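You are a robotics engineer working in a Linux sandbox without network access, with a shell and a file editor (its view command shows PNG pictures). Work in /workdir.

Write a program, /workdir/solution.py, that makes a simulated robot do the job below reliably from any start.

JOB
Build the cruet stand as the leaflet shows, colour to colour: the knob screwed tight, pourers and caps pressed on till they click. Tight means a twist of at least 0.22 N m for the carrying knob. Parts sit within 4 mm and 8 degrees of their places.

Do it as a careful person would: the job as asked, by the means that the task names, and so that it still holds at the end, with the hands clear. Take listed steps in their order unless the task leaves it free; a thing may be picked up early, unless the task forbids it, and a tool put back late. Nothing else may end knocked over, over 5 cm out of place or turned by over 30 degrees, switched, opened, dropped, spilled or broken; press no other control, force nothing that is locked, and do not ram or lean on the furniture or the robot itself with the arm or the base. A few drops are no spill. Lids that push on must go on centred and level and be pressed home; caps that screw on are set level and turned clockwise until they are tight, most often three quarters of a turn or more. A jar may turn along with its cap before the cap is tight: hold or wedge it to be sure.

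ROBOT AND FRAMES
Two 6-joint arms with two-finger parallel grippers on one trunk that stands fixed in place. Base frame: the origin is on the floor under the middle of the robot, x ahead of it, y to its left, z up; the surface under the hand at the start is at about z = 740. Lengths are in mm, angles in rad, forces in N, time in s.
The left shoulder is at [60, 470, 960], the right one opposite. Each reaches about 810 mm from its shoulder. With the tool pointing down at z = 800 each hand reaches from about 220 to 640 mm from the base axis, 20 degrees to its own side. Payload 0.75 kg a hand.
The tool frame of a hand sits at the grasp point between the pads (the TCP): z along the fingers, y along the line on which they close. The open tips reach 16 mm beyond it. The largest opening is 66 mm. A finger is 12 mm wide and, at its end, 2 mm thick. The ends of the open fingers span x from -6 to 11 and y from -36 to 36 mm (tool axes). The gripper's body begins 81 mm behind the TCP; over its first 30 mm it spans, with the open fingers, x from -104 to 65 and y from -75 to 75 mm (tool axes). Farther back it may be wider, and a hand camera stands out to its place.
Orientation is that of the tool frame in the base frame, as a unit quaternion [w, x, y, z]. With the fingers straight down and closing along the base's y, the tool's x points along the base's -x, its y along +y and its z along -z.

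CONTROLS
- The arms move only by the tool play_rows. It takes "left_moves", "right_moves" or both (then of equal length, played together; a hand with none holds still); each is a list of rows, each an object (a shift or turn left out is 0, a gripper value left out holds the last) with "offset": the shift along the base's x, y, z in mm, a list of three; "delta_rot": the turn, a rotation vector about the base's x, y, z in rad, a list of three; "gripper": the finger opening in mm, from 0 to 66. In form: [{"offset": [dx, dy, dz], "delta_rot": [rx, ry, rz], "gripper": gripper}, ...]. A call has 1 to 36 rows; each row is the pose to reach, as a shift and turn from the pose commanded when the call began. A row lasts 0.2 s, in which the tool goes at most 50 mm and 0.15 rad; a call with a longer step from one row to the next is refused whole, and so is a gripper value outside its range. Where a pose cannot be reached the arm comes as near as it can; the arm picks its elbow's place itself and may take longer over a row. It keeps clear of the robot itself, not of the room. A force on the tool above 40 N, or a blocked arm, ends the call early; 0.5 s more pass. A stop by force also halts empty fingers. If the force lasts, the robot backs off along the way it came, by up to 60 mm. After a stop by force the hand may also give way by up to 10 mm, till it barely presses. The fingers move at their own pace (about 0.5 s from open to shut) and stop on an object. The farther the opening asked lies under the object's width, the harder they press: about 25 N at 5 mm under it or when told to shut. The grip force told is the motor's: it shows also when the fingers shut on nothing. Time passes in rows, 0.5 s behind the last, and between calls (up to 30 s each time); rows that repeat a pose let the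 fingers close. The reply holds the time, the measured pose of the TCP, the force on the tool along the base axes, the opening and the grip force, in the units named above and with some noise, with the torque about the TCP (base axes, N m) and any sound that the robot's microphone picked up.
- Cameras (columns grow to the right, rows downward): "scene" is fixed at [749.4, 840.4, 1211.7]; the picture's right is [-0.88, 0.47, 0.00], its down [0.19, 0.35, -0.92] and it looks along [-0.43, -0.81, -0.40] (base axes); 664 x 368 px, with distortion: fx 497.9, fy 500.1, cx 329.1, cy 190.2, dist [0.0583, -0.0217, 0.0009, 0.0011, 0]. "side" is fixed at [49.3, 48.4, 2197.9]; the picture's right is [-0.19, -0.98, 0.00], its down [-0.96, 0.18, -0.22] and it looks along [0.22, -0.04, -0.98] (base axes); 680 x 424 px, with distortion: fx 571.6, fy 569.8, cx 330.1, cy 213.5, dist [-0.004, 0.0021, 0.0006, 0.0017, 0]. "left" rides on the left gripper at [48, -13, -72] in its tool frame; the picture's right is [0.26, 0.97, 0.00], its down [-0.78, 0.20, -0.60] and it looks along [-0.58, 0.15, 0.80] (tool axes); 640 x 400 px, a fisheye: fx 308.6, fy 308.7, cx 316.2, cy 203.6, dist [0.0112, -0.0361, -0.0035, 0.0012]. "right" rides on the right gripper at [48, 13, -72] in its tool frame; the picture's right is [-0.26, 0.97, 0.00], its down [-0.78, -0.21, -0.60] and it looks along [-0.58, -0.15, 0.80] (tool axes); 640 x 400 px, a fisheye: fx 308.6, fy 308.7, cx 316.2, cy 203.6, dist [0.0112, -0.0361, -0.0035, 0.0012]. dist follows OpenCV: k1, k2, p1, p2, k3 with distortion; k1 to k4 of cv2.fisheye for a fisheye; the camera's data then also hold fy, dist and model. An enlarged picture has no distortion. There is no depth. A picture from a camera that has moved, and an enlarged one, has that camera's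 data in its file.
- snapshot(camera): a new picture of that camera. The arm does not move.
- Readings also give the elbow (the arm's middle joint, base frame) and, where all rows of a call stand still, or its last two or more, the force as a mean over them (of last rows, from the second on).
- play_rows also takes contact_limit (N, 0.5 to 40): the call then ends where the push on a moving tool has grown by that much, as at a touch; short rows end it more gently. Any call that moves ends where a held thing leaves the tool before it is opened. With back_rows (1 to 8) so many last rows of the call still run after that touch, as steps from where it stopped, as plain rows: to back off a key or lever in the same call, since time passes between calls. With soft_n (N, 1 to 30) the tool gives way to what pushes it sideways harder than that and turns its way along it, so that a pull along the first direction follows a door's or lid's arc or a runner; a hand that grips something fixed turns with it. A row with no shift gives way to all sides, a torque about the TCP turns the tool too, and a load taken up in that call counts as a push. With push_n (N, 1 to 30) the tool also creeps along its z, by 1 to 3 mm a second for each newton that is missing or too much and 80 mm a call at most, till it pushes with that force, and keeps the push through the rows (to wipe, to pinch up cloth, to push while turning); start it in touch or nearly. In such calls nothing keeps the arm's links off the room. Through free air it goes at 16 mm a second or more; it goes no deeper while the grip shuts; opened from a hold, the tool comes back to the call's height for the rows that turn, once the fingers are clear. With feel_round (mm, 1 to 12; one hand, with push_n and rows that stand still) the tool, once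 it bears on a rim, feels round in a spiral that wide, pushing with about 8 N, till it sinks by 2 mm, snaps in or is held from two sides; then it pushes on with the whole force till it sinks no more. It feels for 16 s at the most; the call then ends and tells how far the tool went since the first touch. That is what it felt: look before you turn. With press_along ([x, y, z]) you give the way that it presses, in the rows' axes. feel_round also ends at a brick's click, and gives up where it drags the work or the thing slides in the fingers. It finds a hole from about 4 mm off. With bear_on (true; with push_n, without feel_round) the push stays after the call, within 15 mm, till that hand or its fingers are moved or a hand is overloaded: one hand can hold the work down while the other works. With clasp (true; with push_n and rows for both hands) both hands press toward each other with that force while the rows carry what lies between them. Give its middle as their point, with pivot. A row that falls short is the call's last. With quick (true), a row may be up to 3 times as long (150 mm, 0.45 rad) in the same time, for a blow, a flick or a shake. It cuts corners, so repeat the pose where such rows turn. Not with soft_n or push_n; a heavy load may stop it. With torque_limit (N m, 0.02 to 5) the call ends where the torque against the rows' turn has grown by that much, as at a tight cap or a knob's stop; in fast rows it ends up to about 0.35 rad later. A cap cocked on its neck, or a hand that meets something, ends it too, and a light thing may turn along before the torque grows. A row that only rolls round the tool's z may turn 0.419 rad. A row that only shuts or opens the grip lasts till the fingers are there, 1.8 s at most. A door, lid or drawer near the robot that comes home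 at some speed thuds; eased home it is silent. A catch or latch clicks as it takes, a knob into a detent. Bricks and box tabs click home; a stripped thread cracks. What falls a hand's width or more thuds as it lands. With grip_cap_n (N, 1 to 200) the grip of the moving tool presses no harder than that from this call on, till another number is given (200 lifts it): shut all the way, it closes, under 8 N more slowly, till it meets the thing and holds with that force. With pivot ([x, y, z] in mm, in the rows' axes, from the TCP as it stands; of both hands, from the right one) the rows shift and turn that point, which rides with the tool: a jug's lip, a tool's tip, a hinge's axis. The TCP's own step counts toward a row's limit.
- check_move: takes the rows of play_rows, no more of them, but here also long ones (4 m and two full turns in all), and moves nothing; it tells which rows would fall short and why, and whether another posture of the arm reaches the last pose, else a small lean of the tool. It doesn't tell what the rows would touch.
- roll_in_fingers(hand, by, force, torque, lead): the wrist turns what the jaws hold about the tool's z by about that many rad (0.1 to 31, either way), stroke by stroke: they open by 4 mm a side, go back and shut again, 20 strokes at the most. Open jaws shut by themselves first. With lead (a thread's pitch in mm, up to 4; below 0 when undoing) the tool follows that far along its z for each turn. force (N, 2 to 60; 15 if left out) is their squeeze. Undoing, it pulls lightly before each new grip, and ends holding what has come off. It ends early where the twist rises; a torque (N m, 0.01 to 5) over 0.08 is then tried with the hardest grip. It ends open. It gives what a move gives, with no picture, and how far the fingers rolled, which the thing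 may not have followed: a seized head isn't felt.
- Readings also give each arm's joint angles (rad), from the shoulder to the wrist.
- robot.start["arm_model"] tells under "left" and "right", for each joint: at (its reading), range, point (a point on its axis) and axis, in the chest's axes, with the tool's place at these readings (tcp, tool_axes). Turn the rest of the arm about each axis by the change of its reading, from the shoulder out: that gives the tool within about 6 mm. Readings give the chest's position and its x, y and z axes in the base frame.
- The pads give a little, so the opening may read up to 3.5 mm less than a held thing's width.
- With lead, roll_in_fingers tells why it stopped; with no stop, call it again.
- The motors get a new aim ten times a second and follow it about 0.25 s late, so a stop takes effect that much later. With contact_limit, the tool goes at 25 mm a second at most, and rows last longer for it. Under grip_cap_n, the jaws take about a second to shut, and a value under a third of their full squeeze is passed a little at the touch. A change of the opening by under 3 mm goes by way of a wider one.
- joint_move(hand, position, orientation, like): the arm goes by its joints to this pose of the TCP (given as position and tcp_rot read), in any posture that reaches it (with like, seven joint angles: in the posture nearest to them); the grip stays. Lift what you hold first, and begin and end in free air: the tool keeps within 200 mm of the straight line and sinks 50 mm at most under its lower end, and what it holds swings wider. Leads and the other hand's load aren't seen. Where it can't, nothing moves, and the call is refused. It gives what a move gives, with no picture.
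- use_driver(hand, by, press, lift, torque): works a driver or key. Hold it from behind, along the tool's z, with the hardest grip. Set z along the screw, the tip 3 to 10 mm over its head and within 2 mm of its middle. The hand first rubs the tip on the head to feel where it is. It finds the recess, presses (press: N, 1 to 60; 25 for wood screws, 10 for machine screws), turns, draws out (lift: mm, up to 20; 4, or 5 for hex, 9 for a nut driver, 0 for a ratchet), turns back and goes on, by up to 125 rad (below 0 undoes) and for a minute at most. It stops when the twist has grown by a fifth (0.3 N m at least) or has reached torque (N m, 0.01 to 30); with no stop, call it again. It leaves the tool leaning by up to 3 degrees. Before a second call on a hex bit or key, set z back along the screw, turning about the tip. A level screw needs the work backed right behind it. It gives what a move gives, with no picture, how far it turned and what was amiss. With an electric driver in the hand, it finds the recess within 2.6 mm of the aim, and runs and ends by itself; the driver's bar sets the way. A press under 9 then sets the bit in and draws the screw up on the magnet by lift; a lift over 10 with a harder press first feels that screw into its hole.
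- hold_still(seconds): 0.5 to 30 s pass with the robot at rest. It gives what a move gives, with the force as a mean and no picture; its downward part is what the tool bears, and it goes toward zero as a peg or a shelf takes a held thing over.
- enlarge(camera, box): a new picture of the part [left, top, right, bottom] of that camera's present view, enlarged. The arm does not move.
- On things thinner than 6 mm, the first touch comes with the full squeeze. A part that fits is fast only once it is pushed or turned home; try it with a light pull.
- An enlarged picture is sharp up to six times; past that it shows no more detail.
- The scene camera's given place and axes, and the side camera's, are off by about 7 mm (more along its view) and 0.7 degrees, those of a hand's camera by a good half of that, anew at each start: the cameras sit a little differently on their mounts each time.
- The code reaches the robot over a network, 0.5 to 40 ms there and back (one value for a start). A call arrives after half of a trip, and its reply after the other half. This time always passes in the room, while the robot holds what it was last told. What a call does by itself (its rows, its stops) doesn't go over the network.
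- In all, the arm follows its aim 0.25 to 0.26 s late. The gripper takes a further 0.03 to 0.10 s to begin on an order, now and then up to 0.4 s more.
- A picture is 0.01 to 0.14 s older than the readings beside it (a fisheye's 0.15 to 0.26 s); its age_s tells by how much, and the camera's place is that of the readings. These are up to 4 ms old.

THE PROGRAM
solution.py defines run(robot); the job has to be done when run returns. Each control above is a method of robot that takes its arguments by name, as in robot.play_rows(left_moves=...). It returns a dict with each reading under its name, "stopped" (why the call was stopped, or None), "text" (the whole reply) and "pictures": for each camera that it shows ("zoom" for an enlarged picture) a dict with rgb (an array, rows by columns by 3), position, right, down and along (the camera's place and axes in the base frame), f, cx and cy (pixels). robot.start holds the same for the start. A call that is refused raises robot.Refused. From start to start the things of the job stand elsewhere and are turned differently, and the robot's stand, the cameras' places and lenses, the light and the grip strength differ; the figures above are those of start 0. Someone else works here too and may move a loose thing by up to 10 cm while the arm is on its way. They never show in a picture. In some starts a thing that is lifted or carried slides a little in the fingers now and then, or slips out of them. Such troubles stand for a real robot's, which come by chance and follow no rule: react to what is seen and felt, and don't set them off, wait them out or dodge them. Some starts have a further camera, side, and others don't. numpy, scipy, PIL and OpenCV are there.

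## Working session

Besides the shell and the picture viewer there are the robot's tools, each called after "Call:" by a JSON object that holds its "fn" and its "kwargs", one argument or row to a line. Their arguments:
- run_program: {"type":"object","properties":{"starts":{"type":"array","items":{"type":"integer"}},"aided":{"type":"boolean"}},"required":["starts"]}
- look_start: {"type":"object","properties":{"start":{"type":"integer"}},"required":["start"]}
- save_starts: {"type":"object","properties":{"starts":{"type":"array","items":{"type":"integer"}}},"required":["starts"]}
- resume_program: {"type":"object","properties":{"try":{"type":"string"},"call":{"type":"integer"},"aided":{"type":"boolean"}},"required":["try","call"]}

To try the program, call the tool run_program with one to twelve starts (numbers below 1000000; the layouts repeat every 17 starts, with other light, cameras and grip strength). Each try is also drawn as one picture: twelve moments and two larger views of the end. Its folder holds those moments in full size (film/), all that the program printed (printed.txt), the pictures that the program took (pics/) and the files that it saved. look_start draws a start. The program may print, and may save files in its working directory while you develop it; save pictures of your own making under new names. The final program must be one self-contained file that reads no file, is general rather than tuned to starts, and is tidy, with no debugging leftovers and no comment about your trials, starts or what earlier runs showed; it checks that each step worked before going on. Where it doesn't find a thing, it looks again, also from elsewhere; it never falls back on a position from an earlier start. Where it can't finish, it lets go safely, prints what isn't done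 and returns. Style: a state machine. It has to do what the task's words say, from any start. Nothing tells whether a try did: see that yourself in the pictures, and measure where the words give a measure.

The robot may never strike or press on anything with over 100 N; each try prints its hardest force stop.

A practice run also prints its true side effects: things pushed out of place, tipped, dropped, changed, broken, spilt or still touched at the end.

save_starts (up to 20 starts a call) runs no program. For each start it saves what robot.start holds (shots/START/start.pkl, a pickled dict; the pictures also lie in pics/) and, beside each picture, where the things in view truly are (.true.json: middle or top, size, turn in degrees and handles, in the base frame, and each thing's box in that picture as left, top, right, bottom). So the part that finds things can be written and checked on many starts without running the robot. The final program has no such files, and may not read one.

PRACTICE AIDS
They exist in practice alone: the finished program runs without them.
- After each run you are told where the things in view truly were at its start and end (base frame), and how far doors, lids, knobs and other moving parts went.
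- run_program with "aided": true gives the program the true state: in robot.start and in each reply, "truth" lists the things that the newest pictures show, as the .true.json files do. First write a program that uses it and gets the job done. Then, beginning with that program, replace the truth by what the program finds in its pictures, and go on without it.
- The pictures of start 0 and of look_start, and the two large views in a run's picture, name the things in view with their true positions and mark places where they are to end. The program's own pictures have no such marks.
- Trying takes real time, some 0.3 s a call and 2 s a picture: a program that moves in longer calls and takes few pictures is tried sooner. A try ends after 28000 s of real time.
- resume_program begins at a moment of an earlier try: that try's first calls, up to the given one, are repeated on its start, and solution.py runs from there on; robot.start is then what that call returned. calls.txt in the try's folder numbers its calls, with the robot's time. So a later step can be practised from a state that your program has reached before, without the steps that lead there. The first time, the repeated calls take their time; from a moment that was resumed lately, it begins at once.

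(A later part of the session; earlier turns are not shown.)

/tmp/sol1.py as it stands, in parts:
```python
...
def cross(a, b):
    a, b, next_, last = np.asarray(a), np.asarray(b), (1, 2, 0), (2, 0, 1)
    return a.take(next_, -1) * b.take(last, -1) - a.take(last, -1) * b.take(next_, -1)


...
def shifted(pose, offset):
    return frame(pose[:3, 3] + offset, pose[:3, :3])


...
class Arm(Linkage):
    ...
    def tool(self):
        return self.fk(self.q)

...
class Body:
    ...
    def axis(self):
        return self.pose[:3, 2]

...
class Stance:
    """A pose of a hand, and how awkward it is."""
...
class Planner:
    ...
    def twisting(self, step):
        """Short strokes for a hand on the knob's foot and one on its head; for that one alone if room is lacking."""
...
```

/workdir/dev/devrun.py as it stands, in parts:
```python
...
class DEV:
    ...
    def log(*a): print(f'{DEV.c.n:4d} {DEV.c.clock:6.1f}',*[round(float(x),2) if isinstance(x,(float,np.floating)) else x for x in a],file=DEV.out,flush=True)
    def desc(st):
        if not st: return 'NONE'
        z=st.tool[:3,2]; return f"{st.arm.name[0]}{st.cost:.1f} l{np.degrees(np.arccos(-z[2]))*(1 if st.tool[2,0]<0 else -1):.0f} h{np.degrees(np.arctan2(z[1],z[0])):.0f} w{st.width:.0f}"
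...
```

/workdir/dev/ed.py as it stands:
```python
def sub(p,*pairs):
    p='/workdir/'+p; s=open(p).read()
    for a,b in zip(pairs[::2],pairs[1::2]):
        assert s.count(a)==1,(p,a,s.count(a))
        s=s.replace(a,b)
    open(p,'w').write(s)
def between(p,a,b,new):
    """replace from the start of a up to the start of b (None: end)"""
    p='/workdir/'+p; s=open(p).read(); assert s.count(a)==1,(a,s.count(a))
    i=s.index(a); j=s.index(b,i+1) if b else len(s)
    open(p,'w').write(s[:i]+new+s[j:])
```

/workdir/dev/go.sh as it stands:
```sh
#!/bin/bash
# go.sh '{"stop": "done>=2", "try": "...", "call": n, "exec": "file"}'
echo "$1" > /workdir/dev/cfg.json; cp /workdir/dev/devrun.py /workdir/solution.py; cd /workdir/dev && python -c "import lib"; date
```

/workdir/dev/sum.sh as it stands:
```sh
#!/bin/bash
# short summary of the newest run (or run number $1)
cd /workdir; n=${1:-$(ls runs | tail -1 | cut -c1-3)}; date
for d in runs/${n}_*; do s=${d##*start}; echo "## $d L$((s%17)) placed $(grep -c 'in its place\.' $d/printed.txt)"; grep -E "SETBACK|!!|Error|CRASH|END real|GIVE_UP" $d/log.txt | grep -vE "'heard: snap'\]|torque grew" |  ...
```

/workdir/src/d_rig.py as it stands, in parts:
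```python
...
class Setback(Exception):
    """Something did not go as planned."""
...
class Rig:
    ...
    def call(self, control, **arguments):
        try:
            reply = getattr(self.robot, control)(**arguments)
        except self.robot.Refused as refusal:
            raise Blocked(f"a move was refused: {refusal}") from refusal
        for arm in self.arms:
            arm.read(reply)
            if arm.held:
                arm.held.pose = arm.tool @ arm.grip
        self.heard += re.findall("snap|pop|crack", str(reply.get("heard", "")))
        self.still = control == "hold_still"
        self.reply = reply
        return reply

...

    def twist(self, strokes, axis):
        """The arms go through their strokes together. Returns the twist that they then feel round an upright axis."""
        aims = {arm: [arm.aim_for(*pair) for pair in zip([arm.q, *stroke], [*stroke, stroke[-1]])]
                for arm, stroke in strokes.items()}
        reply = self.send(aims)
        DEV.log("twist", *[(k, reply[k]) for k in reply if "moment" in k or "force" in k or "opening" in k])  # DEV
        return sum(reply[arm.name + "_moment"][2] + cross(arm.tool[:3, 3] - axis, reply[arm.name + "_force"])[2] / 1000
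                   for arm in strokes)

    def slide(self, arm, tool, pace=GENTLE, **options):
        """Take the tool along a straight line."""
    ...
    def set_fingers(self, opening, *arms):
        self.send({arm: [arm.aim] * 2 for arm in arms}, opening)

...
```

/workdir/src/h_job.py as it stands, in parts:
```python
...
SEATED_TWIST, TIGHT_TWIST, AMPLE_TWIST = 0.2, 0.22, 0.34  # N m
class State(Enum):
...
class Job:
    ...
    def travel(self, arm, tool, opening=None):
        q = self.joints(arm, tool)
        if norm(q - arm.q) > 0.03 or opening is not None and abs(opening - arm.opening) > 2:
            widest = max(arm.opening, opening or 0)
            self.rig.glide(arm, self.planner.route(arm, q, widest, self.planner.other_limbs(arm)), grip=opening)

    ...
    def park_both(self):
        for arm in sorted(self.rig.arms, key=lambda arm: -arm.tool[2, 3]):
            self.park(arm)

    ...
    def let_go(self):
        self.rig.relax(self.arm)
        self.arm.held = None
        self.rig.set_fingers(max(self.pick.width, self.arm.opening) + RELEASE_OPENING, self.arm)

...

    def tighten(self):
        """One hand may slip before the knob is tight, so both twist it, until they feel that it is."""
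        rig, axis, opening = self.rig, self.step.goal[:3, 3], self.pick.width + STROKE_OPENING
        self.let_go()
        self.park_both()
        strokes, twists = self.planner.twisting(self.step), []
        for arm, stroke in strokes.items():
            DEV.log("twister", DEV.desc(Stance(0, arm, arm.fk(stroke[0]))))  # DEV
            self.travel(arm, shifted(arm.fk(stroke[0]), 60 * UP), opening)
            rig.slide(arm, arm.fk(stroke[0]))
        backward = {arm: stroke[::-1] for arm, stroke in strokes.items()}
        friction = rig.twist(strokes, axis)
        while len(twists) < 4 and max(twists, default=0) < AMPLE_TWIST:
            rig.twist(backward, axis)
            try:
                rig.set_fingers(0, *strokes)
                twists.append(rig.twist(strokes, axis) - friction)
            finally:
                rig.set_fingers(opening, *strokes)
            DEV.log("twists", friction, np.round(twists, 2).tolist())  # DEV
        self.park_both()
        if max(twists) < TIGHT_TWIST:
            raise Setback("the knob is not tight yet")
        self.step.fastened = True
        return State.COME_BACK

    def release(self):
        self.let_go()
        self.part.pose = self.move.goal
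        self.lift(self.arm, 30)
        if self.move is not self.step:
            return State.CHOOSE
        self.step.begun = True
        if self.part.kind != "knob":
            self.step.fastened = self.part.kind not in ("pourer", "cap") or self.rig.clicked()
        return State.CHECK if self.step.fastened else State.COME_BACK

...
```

```bash
cd /workdir; grep -h " X " runs/021_*/log.txt | cut -c1-150; grep -l " X " runs/021_*/log.txt; grep -n "==" runs/021_start245/log.txt | awk '{print $4,$5,$6}' | grep LOOK | head
```

```text
 555  811.1 X loosen {} grip 33.4 ran -0.16 cw -40 -91.0
 564  825.9 X slow {'torque_limit': 0.04} grip 33.8 stopped in row 3  cw -28 -91.0
 573  840.2 X slow {'torque_limit': 0.04} grip 33.8 stopped in row 5  cw -16 -93.0
 582  858.7 X slow {'torque_limit': 0.04} grip 32.9 stopped in row 18 cw -1 -95.0
 590  870.0 X slow {'torque_limit': 0.08} grip 33.1 stopped in row 18 cw 5 -94.0
 599  882.6 X slow {'torque_limit': 0.12} grip 32.9 stopped in row 2  cw 8 -94.0
 607  895.9 X slow {'torque_limit': 0.16} grip 32.7 stopped in row 20 cw 9 -94.0
 614  916.6 X slow {'torque_limit': 0.2} grip 32.9 ran 0.36 cw 11 -94.0
 621  934.1 X slow {'torque_limit': 0.25} grip 32.9 ran 0.38 cw 13 -95.0
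 628  952.1 X slow {'torque_limit': 0.3} grip 33.1 ran 0.50 cw 14 -96.0
 634  960.1 X loosen {} grip 32.0 ran -0.46 cw 14 -96.0
 640  968.4 X loosen {} grip 32.9 ran -0.26 cw -25 -96.0
 649  979.5 X fast {'torque_limit': 0.2} grip 21.2 stopped in row 6  cw -5 -96.0
 657  987.9 X slow {'torque_limit': 0.2} grip 20.2 stopped in row 5  cw -4 -96.0
 663  997.3 X slow {} grip 18.4 ran 0.26 cw -2 -96.0
 669 1007.4 X fast {} grip 18.2 ran 0.41 cw 1 -96.0
 675 1018.0 X fast {} grip 18.3 ran 0.30 cw 1 -96.0
 682 1028.4 X loosen {} grip 32.1 ran -0.21 cw -32 -96.0
 691 1039.4 X fast {'torque_limit': 0.2} grip 20.6 stopped in row 6  cw -8 -98.0
 697 1052.9 X slow {'torque_limit': 0.2} grip 19.3 ran 0.22 cw -5 -100.0
 703 1063.9 X slow {} grip 18.8 ran 0.32 cw -4 -100.0
 649  908.6 X loosen {} grip 33.3 ran -0.12 cw -41 -86.0
 656  927.1 X slow {'torque_limit': 0.04} grip 32.7 ran 0.20 cw -18 -86.0
 665  946.1 X slow {'torque_limit': 0.04} grip 33.2 stopped in row 18 cw 1 -87.0
 672  961.0 X slow {'torque_limit': 0.04} grip 33.1 ran 0.34 cw 9 -87.0
 679  979.5 X slow {'torque_limit': 0.08} grip 32.7 ran 0.26 cw 11 -88.0
 686  997.5 X slow {'torque_limit': 0.12} grip 32.8 ran 0.39 cw 13 -88.0
 694 1006.4 X slow {'torque_limit': 0.16} grip 32.6 stopped in row 5  cw 13 -88.0
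 701 1020.8 X slow {'torque_limit': 0.2} grip 33.3 ran 0.44 cw 14 -88.0
 708 1038.5 X slow {'torque_limit': 0.25} grip 33.0 ran 0.51 cw 16 -88.0
 715 1056.9 X slow {'torque_limit': 0.3} grip 33.2 ran 0.42 cw 17 -88.0
 721 1064.9 X loosen {} grip 33.1 ran -0.38 cw 17 -88.0
 727 1073.6 X loosen {} grip 33.0 ran -0.37 cw 16 -88.0
 733 1082.3 X loosen {} grip 33.4 ran -0.37 cw 16 -88.0
 742 1091.5 X fast {'torque_limit': 0.2} grip 21.2 stopped in row 3  cw 16 -88.0
 748 1101.8 X slow {'torque_limit': 0.2} grip 18.6 ran 0.47 cw 16 -88.0
 754 1111.9 X slow {} grip 17.9 ran 0.31 cw 16 -88.0
 760 1122.5 X fast {} grip 19.6 ran 0.27 cw 16 -88.0
 766 1132.5 X fast {} grip 17.9 ran 0.27 cw 16 -88.0
 773 1141.4 X loosen {} grip 31.6 ran -0.46 cw 16 -88.0
 779 1150.7 X loosen {} grip 32.8 ran -0.35 cw 15 -88.0
 785 1159.5 X loosen {} grip 33.7 ran -0.35 cw 15 -88.0
 794 1170.1 X fast {'torque_limit': 0.2} grip 17.2 stopped in row 5  cw 15 -93.0
 800 1181.4 X slow {'torque_limit': 0.2} grip 18.1 ran 0.26 cw 15 -96.0
 806 1191.5 X slow {} grip 17.3 ran 0.40 cw 15 -96.0
 812 1201.4 X fast {} grip 18.0 ran 0.41 cw 15 -100.0
 585  845.5 X loosen {} grip 20.5 ran -0.21 cw -29 1.0
 592  862.5 X slow {'torque_limit': 0.04} grip 21.3 ran 0.29 cw -7 0.0
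 600  870.4 X slow {'torque_limit': 0.04} grip 21.2 stopped in row 4  cw -6 0.0
 607  888.6 X slow {'torque_limit': 0.04} grip 21.0 ran 0.23 cw 1 0.0
 614  902.8 X slow {'torque_limit': 0.08} grip 21.4 ran 0.26 cw 2 -1.0
 621  920.1 X slow {'torque_limit': 0.12} grip 20.6 ran 0.24 cw 3 -1.0
 628  935.9 X slow {'torque_limit': 0.16} grip 21.3 ran 0.23 cw 5 -1.0
 635  955.4 X slow {'torque_limit': 0.2} grip 20.7 ran 0.30 cw 6 -1.0
 642  972.2 X slow {'torque_limit': 0.25} grip 20.8 ran 0.31 cw 8 -1.0
 649  987.2 X slow {'torque_limit': 0.3} grip 21.3 ran 0.35 cw 9 -1.0
 655  995.1 X loosen {} grip 20.6 ran -0.28 cw 8 -1.0
 661 1003.0 X loosen {} grip 20.9 ran -0.25 cw 8 -1.0
 667 1011.5 X loosen {} grip 20.8 ran -0.28 cw 7 -1.0
 674 1023.3 X fast {'torque_limit': 0.2} grip 20.9 ran 0.30 cw 7 -2.0
 680 1036.2 X slow {'torque_limit': 0.2} grip 20.7 ran 0.31 cw 8 -2.0
 686 1045.1 X slow {} grip 20.5 ran 0.36 cw 8 -2.0
 692 1054.2 X fast {} grip 20.4 ran 0.28 cw 9 -2.0
 698 1063.9 X fast {} grip 21.0 ran 0.35 cw 9 -2.0
 705 1072.5 X loosen {} grip 21.5 ran -0.37 cw 8 -2.0
 711 1081.1 X loosen {} grip 21.2 ran -0.32 cw 8 -2.0
 717 1089.1 X loosen {} grip 20.6 ran -0.30 cw 8 -2.0
 726 1098.6 X fast {'torque_limit': 0.2} grip 21.0 stopped in row 5  cw 8 -10.0
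 734 1107.2 X slow {'torque_limit': 0.2} grip 20.7 stopped in row 7  cw 7 -10.0
 740 1116.5 X slow {} grip 19.1 ran 0.31 cw 8 -11.0
runs/021_start246/log.txt
runs/021_start247/log.txt
runs/021_start248/log.txt
== LOOK red
```

```bash
cd /workdir; cat > dev/q.py <<'E'
import re,glob,numpy as np
for d in sorted(glob.glob('/workdir/runs/02[2-9]_*')):
    rows=[]
    for l in open(d+'/log.txt'):
        if ' twist (' in l:
            r=dict(eval('['+l.split(' twist ')[1].replace(') (','),(')+']')); rows.append(r)
    if not rows: continue
    s=''
    for r in rows:
        c=r['left_gripper_force']>5
        s+=(' [%.2f %.2f o%.1f/%.1f]'%(r['left_moment'][2],r['right_moment'][2],r['left_opening'],r['right_opening']) if c else ' (%.2f %.2f)'%(r['left_moment'][2],r['right_moment'][2]))
    print(d[-3:],max(r['left_gripper_force'] for r in rows),s)
E
python dev/q.py; grep -h "check | knob" runs/02[23]_*/log.txt | sed 's/.*link//' | tr '\n' ' '
```

```text
249 28.4  (0.08 0.17) (-0.08 -0.15) [0.41 0.30 o32.5/21.3]
250 26.1  (0.08 0.16) (-0.09 -0.08) [0.35 0.25 o20.9/32.8] (-0.11 -0.15) [0.17 0.51 o20.9/32.7]
251 33.5  (0.09 0.12) (-0.11 -0.16) [0.39 0.33 o32.6/21.4]
252 26.9  (0.15 0.11) (-0.13 -0.15) [0.44 0.25 o32.6/21.3]
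253 32.9  (0.12 0.10) (-0.14 -0.18) [0.47 0.22 o32.7/20.7]
254 32.6  (0.12 0.11) (-0.10 -0.11) [0.54 0.20 o32.5/20.9]
255 28.4  (0.11 -0.01) (-0.09 -0.13) [0.58 0.11 o32.5/21.1]
257 22.2  (0.16 0.14) (-0.09 -0.16) [0.29 0.33 o32.5/21.1] (-0.14 -0.14) [0.35 0.13 o32.8/20.9] (-0.02 -0.16) [0.21 0.31 o32.8/20.2] (-0.12 -0.15) [0.28 0.30 o33.0/19.9]
 [ 0.2  1.7 -0.5]  [0.5 2.3 0.8]  [1.6 1.9 0. ]  [0.6 2.5 0.1]  [ 0.2 -3.2  0.9]  [ 1.2 -2.6  0.7]  [0.6 1.6 0.4]  [0.7 1.9 0.9]  [ 0.2 -2.5  0. ]  [-0.  -2.2  0.8]  [0.3 2.3 0.7]  [-0.3 -1.5  1.1]  [-0.7 -2.7 -0. ]  [-0.9 -2.9 -0.2]  [ 0.7  3.  -0.4]  [-0.4  1.9  0.5] 
```

```bash
cd /workdir; cat > dev/q.py <<'E'
from ed import *
sub('/workdir/src/d_rig.py','''    def twist(self, strokes, axis):
        """The arms go through their strokes together. Returns the twist that they then feel round an upright axis."""''','''    def twist(self, strokes):
        """The arms go through their strokes together. Returns the upright twist that they then feel at their pads."""''',
'''        return sum(reply[arm.name + "_moment"][2] + cross(arm.tool[:3, 3] - axis, reply[arm.name + "_force"])[2] / 1000
                   for arm in strokes)''','''        return sum(reply[arm.name + "_moment"][2] + cross(reply[arm.name + "_force"], arm.tool[:3, :3] @ PAD)[2] / 1000
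                   for arm in strokes)''','''        self.reply = reply
''','''        self.reply = reply  # DEV
''')
between('/workdir/src/h_job.py','    def tighten(self):','    def release(self):','''    def tighten(self):
        """One hand may slip before the knob is tight, so both twist it, until they feel that it is."""
        rig, opening = self.rig, self.pick.width + STROKE_OPENING
        self.let_go()
        self.park_both()
        strokes = self.planner.twisting(self.step)
        for arm, stroke in strokes.items():
            DEV.log("twister", DEV.desc(Stance(0, arm, arm.fk(stroke[0]))))  # DEV
            self.travel(arm, shifted(arm.fk(stroke[0]), 60 * UP), opening)
            rig.slide(arm, arm.fk(stroke[0]))
        backward = {arm: stroke[::-1] for arm, stroke in strokes.items()}
        idle, loaded, twist = [rig.twist(strokes)], [], 0
        while len(loaded) < 3 and twist < AMPLE_TWIST:
            idle.append(-rig.twist(backward))
            try:
                rig.set_fingers(0, *strokes)
                loaded.append(rig.twist(strokes))
            finally:
                rig.set_fingers(opening, *strokes)
            twist = max(loaded) - max(idle)
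            DEV.log("twists", twist, np.round(idle, 2).tolist(), np.round(loaded, 2).tolist())  # DEV
        self.park_both()
        if twist < TIGHT_TWIST:
            raise Setback("the knob is not tight yet")
        print(f"The knob has taken a twist of {twist:.2f} N m.")
        self.step.fastened = True
        return State.COME_BACK

''')
E
cd dev; python q.py; cd ..; grep -n -B2 -A3 "def release" src/h_job.py; cat dev/ed.py; dev/go.sh '{}'; for s in 256 261 262 263; do echo $s $((s%17)); done
```

```text
510-        return State.COME_BACK
511-
512:    def release(self):
513-        self.let_go()
514-        self.part.pose = self.move.goal
515-        self.lift(self.arm, 30)
def sub(p,*pairs):
    p='/workdir/'+p; s=open(p).read()
    for a,b in zip(pairs[::2],pairs[1::2]):
        assert s.count(a)==1,(p,a,s.count(a))
        s=s.replace(a,b)
    open(p,'w').write(s)
def between(p,a,b,new):
    """replace from the start of a up to the start of b (None: end)"""
    p='/workdir/'+p; s=open(p).read(); assert s.count(a)==1,(a,s.count(a))
    i=s.index(a); j=s.index(b,i+1) if b else len(s)
    open(p,'w').write(s[:i]+new+s[j:])
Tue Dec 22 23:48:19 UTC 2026
256 1
261 6
262 7
263 8Traceback (most recent call last):
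  File "/workdir/dev/q.py", line 2, in <module>
    sub('/workdir/src/d_rig.py','''    def twist(self, strokes, axis):
    ~~~^^^^^^^^^^^^^^^^^^^^^^^^^^^^^^^^^^^^^^^^^^^^^^^^^^^^^^^^^^^^^^^
            """The arms go through their strokes together. Returns the twist that they then feel round an upright axis."""''','''    def twist(self, strokes):
            ^^^^^^^^^^^^^^^^^^^^^^^^^^^^^^^^^^^^^^^^^^^^^^^^^^^^^^^^^^^^^^^^^^^^^^^^^^^^^^^^^^^^^^^^^^^^^^^^^^^^^^^^^^^^^^^^^^^^^^^^^^^^^^^^^^^^^^^^^^^^^^^^^^
    ...<4 lines>...
    ''','''        self.reply = reply  # DEV
    ^^^^^^^^^^^^^^^^^^^^^^^^^^^^^^^^^^^^^^^^
    ''')
    ^^^^
  File "/workdir/dev/ed.py", line 2, in sub
    p='/workdir/'+p; s=open(p).read()
                       ~~~~^^^
FileNotFoundError: [Errno 2] No such file or directory: '/workdir//workdir/src/d_rig.py'
```

Call:
{"fn": "run_program", "kwargs": {
  "starts": [256,261,262,263]
}}

```text
start 256: the program ran to its end; ended at 1373 s after 943 calls; force stops 0; side effects: none; picture: runs/024_start256/film.png
truly, at the start (base frame, mm): cruet stand middle [513.0, 20.0, 823.0], turned -8.0 degrees; olive oil cruet middle [496.0, 464.0, 802.0], turned 67.0 degrees; sesame oil cruet middle [295.0, 231.0, 802.0], turned 53.0 degrees; wine vinegar cruet middle [609.0, 407.0, 810.0], turned -128.0 degrees; cider vinegar cruet middle [489.0, 229.0, 810.0], turned 24.0 degrees; beech column middle [516.0, 295.0, 799.0], turned -90.0 degrees; neck guard middle [534.0, -200.0, 756.0], turned -90.0 degrees; beech collar middle [333.0, 90.0, 746.0], turned 33.0 degrees; brass washer middle [371.0, 295.0, 757.0], turned -90.0 degrees; carrying knob middle [381.0, 415.0, 782.0], turned 50.0 degrees; green pourer middle [486.0, -380.0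, 768.0], turned -69.0 degrees; yellow pourer middle [302.0, -78.0, 768.0], turned -150.0 degrees; red pourer middle [301.0, -382.0, 768.0], turned -130.0 degrees; blue pourer middle [290.0, -273.0, 768.0], turned 45.0 degrees; green dust cap middle [403.0, -122.0, 757.0], turned -39.0 degrees; yellow dust cap middle [369.0, -389.0, 749.0], turned 107.0 degrees
truly, at the end (base frame, mm): cruet stand middle [514.0, 20.0, 823.0], turned -8.0 degrees; olive oil cruet middle [454.0, 28.0, 820.0], turned -56.0 degrees; sesame oil cruet middle [506.0, -40.0, 820.0], turned -34.0 degrees; wine vinegar cruet middle [574.0, 11.0, 820.0], turned 67.0 degrees; cider vinegar cruet middle [522.0, 78.0, 820.0], turned -8.0 degrees; beech column middle [514.0, 19.0, 809.0], turned -150.0 degrees; neck guard middle [514.0, 19.0, 869.0], turned -8.0 degrees; beech collar middle [514.0, 19.0, 883.0], turned 176.0 degrees; brass washer middle [514.0, 19.0, 890.0], turned 93.0 degrees; carrying knob middle [514.0, 20.0, 925.0], turned -130.0 degrees; green pourer middle [454.0, 28.0, 895.0], turned -96.0 degrees; yellow pourer middle [506.0, -40.0, 895.0], turned 114.0 degrees; red pourer middle [574.0, 11.0, 895.0], turned 144.0 degrees; blue pourer middle [522.0, 78.0, 895.0], turned 175.0 degrees; green dust cap middle [454.0, 28.0, 920.0], turned 96.0 degrees; yellow dust cap middle [506.0, -40.0, 920.0], turned -15.0 degrees
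The red cruet is in its place.
The yellow cruet is in its place.
The blue cruet is in its place.
The green cruet is in its place.
The column is in its place.
The guard is in its place.
The collar is in its place.
The washer is in its place.
The knob is in its place.
The blue pourer is in its place.
The red pourer is in its place.
The green pourer is in its place.
The yellow pourer is in its place.
The blue cap is in its place.
The red cap is in its place.
The green cap is in its place.
The yellow cap is in its place.

start 261: the program ran to its end; ended at 1460 s after 997 calls; force stops 0; side effects: none; picture: runs/024_start261/film.png
truly, at the start (base frame, mm): cruet stand middle [486.0, 30.0, 823.0], turned -90.0 degrees; olive oil cruet middle [330.0, 458.0, 802.0], turned -27.0 degrees; sesame oil cruet middle [576.0, 363.0, 810.0], turned -116.0 degrees; wine vinegar cruet middle [424.0, 363.0, 810.0], turned -9.0 degrees; cider vinegar cruet middle [513.0, 198.0, 810.0], turned -89.0 degrees; beech column middle [516.0, 295.0, 799.0], turned -90.0 degrees; neck guard middle [534.0, -200.0, 756.0], turned -90.0 degrees; beech collar middle [434.0, 290.0, 754.0], turned 26.0 degrees; brass washer middle [371.0, 295.0, 757.0], turned -90.0 degrees; carrying knob middle [304.0, 169.0, 774.0], turned -32.0 degrees; green pourer middle [297.0, -218.0, 768.0], turned -150.0 degrees; yellow pourer middle [366.0, -58.0, 757.0], turned 16.0 degrees; red pourer middle [394.0, -361.0, 776.0], turned -59.0 degrees; blue pourer middle [355.0, -2.0, 768.0], turned -88.0 degrees; green dust cap middle [310.0, 67.0, 749.0], turned -109.0 degrees; yellow dust cap middle [504.0, -336.0, 757.0], turned 56.0 degrees
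truly, at the end (base frame, mm): cruet stand middle [486.0, 30.0, 823.0], turned -90.0 degrees; olive oil cruet middle [487.0, 90.0, 820.0], turned 28.0 degrees; sesame oil cruet middle [426.0, 30.0, 820.0], turned -150.0 degrees; wine vinegar cruet middle [486.0, -30.0, 820.0], turned 114.0 degrees; cider vinegar cruet middle [546.0, 31.0, 820.0], turned 145.0 degrees; beech column middle [486.0, 30.0, 809.0], turned 2.0 degrees; neck guard middle [486.0, 30.0, 869.0], turned 0.0 degrees; beech collar middle [486.0, 30.0, 883.0], turned -147.0 degrees; brass washer middle [486.0, 30.0, 890.0], turned 48.0 degrees; carrying knob middle [486.0, 30.0, 925.0], turned 53.0 degrees; green pourer middle [487.0, 90.0, 895.0], turned 117.0 degrees; yellow pourer middle [426.0, 30.0, 895.0], turned -40.0 degrees; red pourer middle [486.0, -30.0, 895.0], turned 92.0 degrees; blue pourer middle [546.0, 31.0, 895.0], turned -172.0 degrees; green dust cap middle [487.0, 90.0, 920.0], turned 70.0 degrees; yellow dust cap middle [426.0, 30.0, 920.0], turned 155.0 degrees
The red cruet is in its place.
The blue cruet is in its place.
The yellow cruet is in its place.
The green cruet is in its place.
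The column is in its place.
The guard is in its place.
The collar is in its place.
The washer is in its place.
The knob is in its place.
The green pourer is in its place.
The blue pourer is in its place.
The yellow pourer is in its place.
The red pourer is in its place.
The green cap is in its place.
Setback: the blue cap is not to be seen
The blue cap is in its place.
The yellow cap is in its place.
The red cap is in its place.

start 262: the program ran to its end; ended at 1360 s after 929 calls; force stops 0; side effects: none; picture: runs/024_start262/film.png
truly, at the start (base frame, mm): cruet stand middle [455.0, -18.0, 823.0], turned -85.0 degrees; olive oil cruet middle [391.0, 453.0, 764.0], turned 176.0 degrees; sesame oil cruet middle [313.0, 453.0, 764.0], turned 1.0 degrees; wine vinegar cruet middle [544.0, 293.0, 810.0], turned 104.0 degrees; cider vinegar cruet middle [578.0, 398.0, 802.0], turned -125.0 degrees; beech column middle [466.0, 245.0, 799.0], turned -90.0 degrees; neck guard middle [486.0, -239.0, 756.0], turned 77.0 degrees; beech collar middle [254.0, 134.0, 746.0], turned 119.0 degrees; brass washer middle [321.0, 245.0, 757.0], turned -90.0 degrees; carrying knob middle [381.0, 212.0, 782.0], turned -83.0 degrees; green pourer middle [264.0, -75.0, 768.0], turned -13.0 degrees; yellow pourer middle [416.0, -485.0, 753.0], turned -178.0 degrees; red pourer middle [327.0, -436.0, 768.0], turned -153.0 degrees; blue pourer middle [287.0, 53.0, 768.0], turned -57.0 degrees; green dust cap middle [269.0, -430.0, 747.0], turned 172.0 degrees; yellow dust cap middle [236.0, -147.0, 749.0], turned -80.0 degrees
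truly, at the end (base frame, mm): cruet stand middle [455.0, -17.0, 823.0], turned -85.0 degrees; olive oil cruet middle [449.0, 43.0, 820.0], turned -92.0 degrees; sesame oil cruet middle [395.0, -23.0, 820.0], turned -110.0 degrees; wine vinegar cruet middle [460.0, -77.0, 820.0], turned 139.0 degrees; cider vinegar cruet middle [515.0, -12.0, 820.0], turned -131.0 degrees; beech column middle [455.0, -17.0, 809.0], turned -69.0 degrees; neck guard middle [455.0, -17.0, 869.0], turned -175.0 degrees; beech collar middle [455.0, -18.0, 883.0], turned -131.0 degrees; brass washer middle [455.0, -18.0, 890.0], turned 121.0 degrees; carrying knob middle [455.0, -17.0, 925.0], turned -38.0 degrees; green pourer middle [449.0, 43.0, 895.0], turned 55.0 degrees; yellow pourer middle [395.0, -23.0, 895.0], turned -150.0 degrees; red pourer middle [460.0, -77.0, 895.0], turned -7.0 degrees; blue pourer middle [515.0, -12.0, 895.0], turned 2.0 degrees; green dust cap middle [449.0, 43.0, 920.0], turned -88.0 degrees; yellow dust cap middle [395.0, -23.0, 920.0], turned 158.0 degrees
The red cruet is in its place.
The blue cruet is in its place.
The yellow cruet is in its place.
The green cruet is in its place.
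The column is in its place.
The guard is in its place.
The collar is in its place.
The washer is in its place.
The knob is in its place.
The blue pourer is in its place.
The green pourer is in its place.
The red pourer is in its place.
The yellow pourer is in its place.
The blue cap is in its place.
Setback: no hand can take hold of the green cap
The green cap is in its place.
The red cap is in its place.
The yellow cap is in its place.

start 263: the program ran to its end; ended at 1436 s after 1002 calls; force stops 0; side effects: none; picture: runs/024_start263/film.png
truly, at the start (base frame, mm): cruet stand middle [470.0, -15.0, 823.0], turned -91.0 degrees; olive oil cruet middle [291.0, 163.0, 802.0], turned 123.0 degrees; sesame oil cruet middle [470.0, 413.0, 802.0], turned -87.0 degrees; wine vinegar cruet middle [726.0, 249.0, 802.0], turned 89.0 degrees; cider vinegar cruet middle [602.0, 137.0, 810.0], turned -118.0 degrees; beech column middle [516.0, 245.0, 799.0], turned -90.0 degrees; neck guard middle [534.0, -250.0, 756.0], turned -90.0 degrees; beech collar middle [354.0, 407.0, 746.0], turned 112.0 degrees; brass washer middle [371.0, 245.0, 757.0], turned -90.0 degrees; carrying knob middle [608.0, -31.0, 774.0], turned 179.0 degrees; green pourer middle [286.0, -32.0, 768.0], turned -147.0 degrees; yellow pourer middle [478.0, -424.0, 768.0], turned -138.0 degrees; red pourer middle [302.0, -123.0, 768.0], turned -178.0 degrees; blue pourer middle [281.0, -426.0, 768.0], turned 131.0 degrees; green dust cap middle [390.0, -137.0, 747.0], turned -6.0 degrees; yellow dust cap middle [421.0, -441.0, 749.0], turned 87.0 degrees
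truly, at the end (base frame, mm): cruet stand middle [470.0, -14.0, 823.0], turned -91.0 degrees; olive oil cruet middle [471.0, 45.0, 820.0], turned -145.0 degrees; sesame oil cruet middle [410.0, -14.0, 820.0], turned 136.0 degrees; wine vinegar cruet middle [469.0, -75.0, 820.0], turned 64.0 degrees; cider vinegar cruet middle [530.0, -16.0, 820.0], turned 144.0 degrees; beech column middle [470.0, -14.0, 809.0], turned 135.0 degrees; neck guard middle [470.0, -15.0, 869.0], turned -1.0 degrees; beech collar middle [470.0, -14.0, 883.0], turned -91.0 degrees; brass washer middle [470.0, -14.0, 890.0], turned 63.0 degrees; carrying knob middle [470.0, -14.0, 925.0], turned 80.0 degrees; green pourer middle [471.0, 45.0, 895.0], turned -107.0 degrees; yellow pourer middle [410.0, -14.0, 895.0], turned 176.0 degrees; red pourer middle [469.0, -75.0, 895.0], turned -99.0 degrees; blue pourer middle [530.0, -16.0, 895.0], turned 72.0 degrees; green dust cap middle [471.0, 45.0, 920.0], turned -14.0 degrees; yellow dust cap middle [410.0, -14.0, 920.0], turned -73.0 degrees
The red cruet is in its place.
The blue cruet is in its place.
The yellow cruet is in its place.
The green cruet is in its place.
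The column is in its place.
The guard is in its place.
Setback: the collar is not to be seen
The collar is in its place.
The washer is in its place.
The knob is in its place.
The green pourer is in its place.
The blue pourer is in its place.
The yellow pourer is in its place.
The red pourer is in its place.
Setback: the ends of the green cap cannot be told apart from here
Setback: the ends of the green cap cannot be told apart from here
The blue cap is in its place.
The green cap is in its place.
The yellow cap is in its place.
The red cap is in its place.
```

```bash
cd /workdir; dev/sum.sh; grep -h "twists" runs/024_*/log.txt
```

```text
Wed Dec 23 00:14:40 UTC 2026
## runs/024_start256 L1 placed 17
 943 1373.0 END real 1391.59 cpu 135.75 {'joint_move': array([34. , 20.9]), 'hold_still': array([154. ,  94.5]), 'enlarge': array([225. , 186.2]), 'pl
## runs/024_start261 L6 placed 17
 778 1189.5 SETBACK the blue cap is not to be seen
 997 1460.0 END real 1474.55 cpu 171.43 {'joint_move': array([34. , 20.6]), 'hold_still': array([183. , 105.3]), 'enlarge': array([256. , 213.6]), 'pl
## runs/024_start262 L7 placed 17
 779 1169.1 SETBACK no hand can take hold of the green cap
 929 1359.5 END real 1400.17 cpu 197.81 {'joint_move': array([34. , 20.7]), 'hold_still': array([156. ,  93.6]), 'enlarge': array([232. , 191.9]), 'pl
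## runs/024_start263 L8 placed 17
 351  439.4 SETBACK the collar is not to be seen
 826 1210.4 SETBACK the ends of the green cap cannot be told apart from here
 829 1213.7 SETBACK the ends of the green cap cannot be told apart from here
1002 1435.6 END real 1445.07 cpu 160.1 {'joint_move': array([34. , 21.1]), 'hold_still': array([184. , 107.5]), 'enlarge': array([255. , 212.6]), 'pla
 568  902.7 twists 0.45 [0.3]
 572  909.2 twists 0.45 [0.3, 0.34]
 576  915.9 twists 0.45 [0.3, 0.34, 0.38]
 551  892.2 twists 0.39 [0.36]
 561  891.0 twists 0.35 [0.6]
 650  995.8 twists 0.33 [0.44]
```

```bash
cd /workdir/dev; sed -i "s#'/workdir/src#'src#g" q.py; python q.py; cd ..; grep -n -A12 "def twist(" src/d_rig.py
```

```text
139:    def twist(self, strokes):
140-        """The arms go through their strokes together. Returns the upright twist that they then feel at their pads."""
141-        aims = {arm: [arm.aim_for(*pair) for pair in zip([arm.q, *stroke], [*stroke, stroke[-1]])]
142-                for arm, stroke in strokes.items()}
143-        reply = self.send(aims)
144-        DEV.log("twist", *[(k, reply[k]) for k in reply if "moment" in k or "force" in k or "opening" in k])  # DEV
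145-        return sum(reply[arm.name + "_moment"][2] + cross(reply[arm.name + "_force"], arm.tool[:3, :3] @ PAD)[2] / 1000
146-                   for arm in strokes)
147-
148-    def slide(self, arm, tool, pace=GENTLE, **options):
149-        """Take the tool along a straight line."""
150-        begin = arm.tool
151-        shift, turn = pose_change(begin, tool)
```

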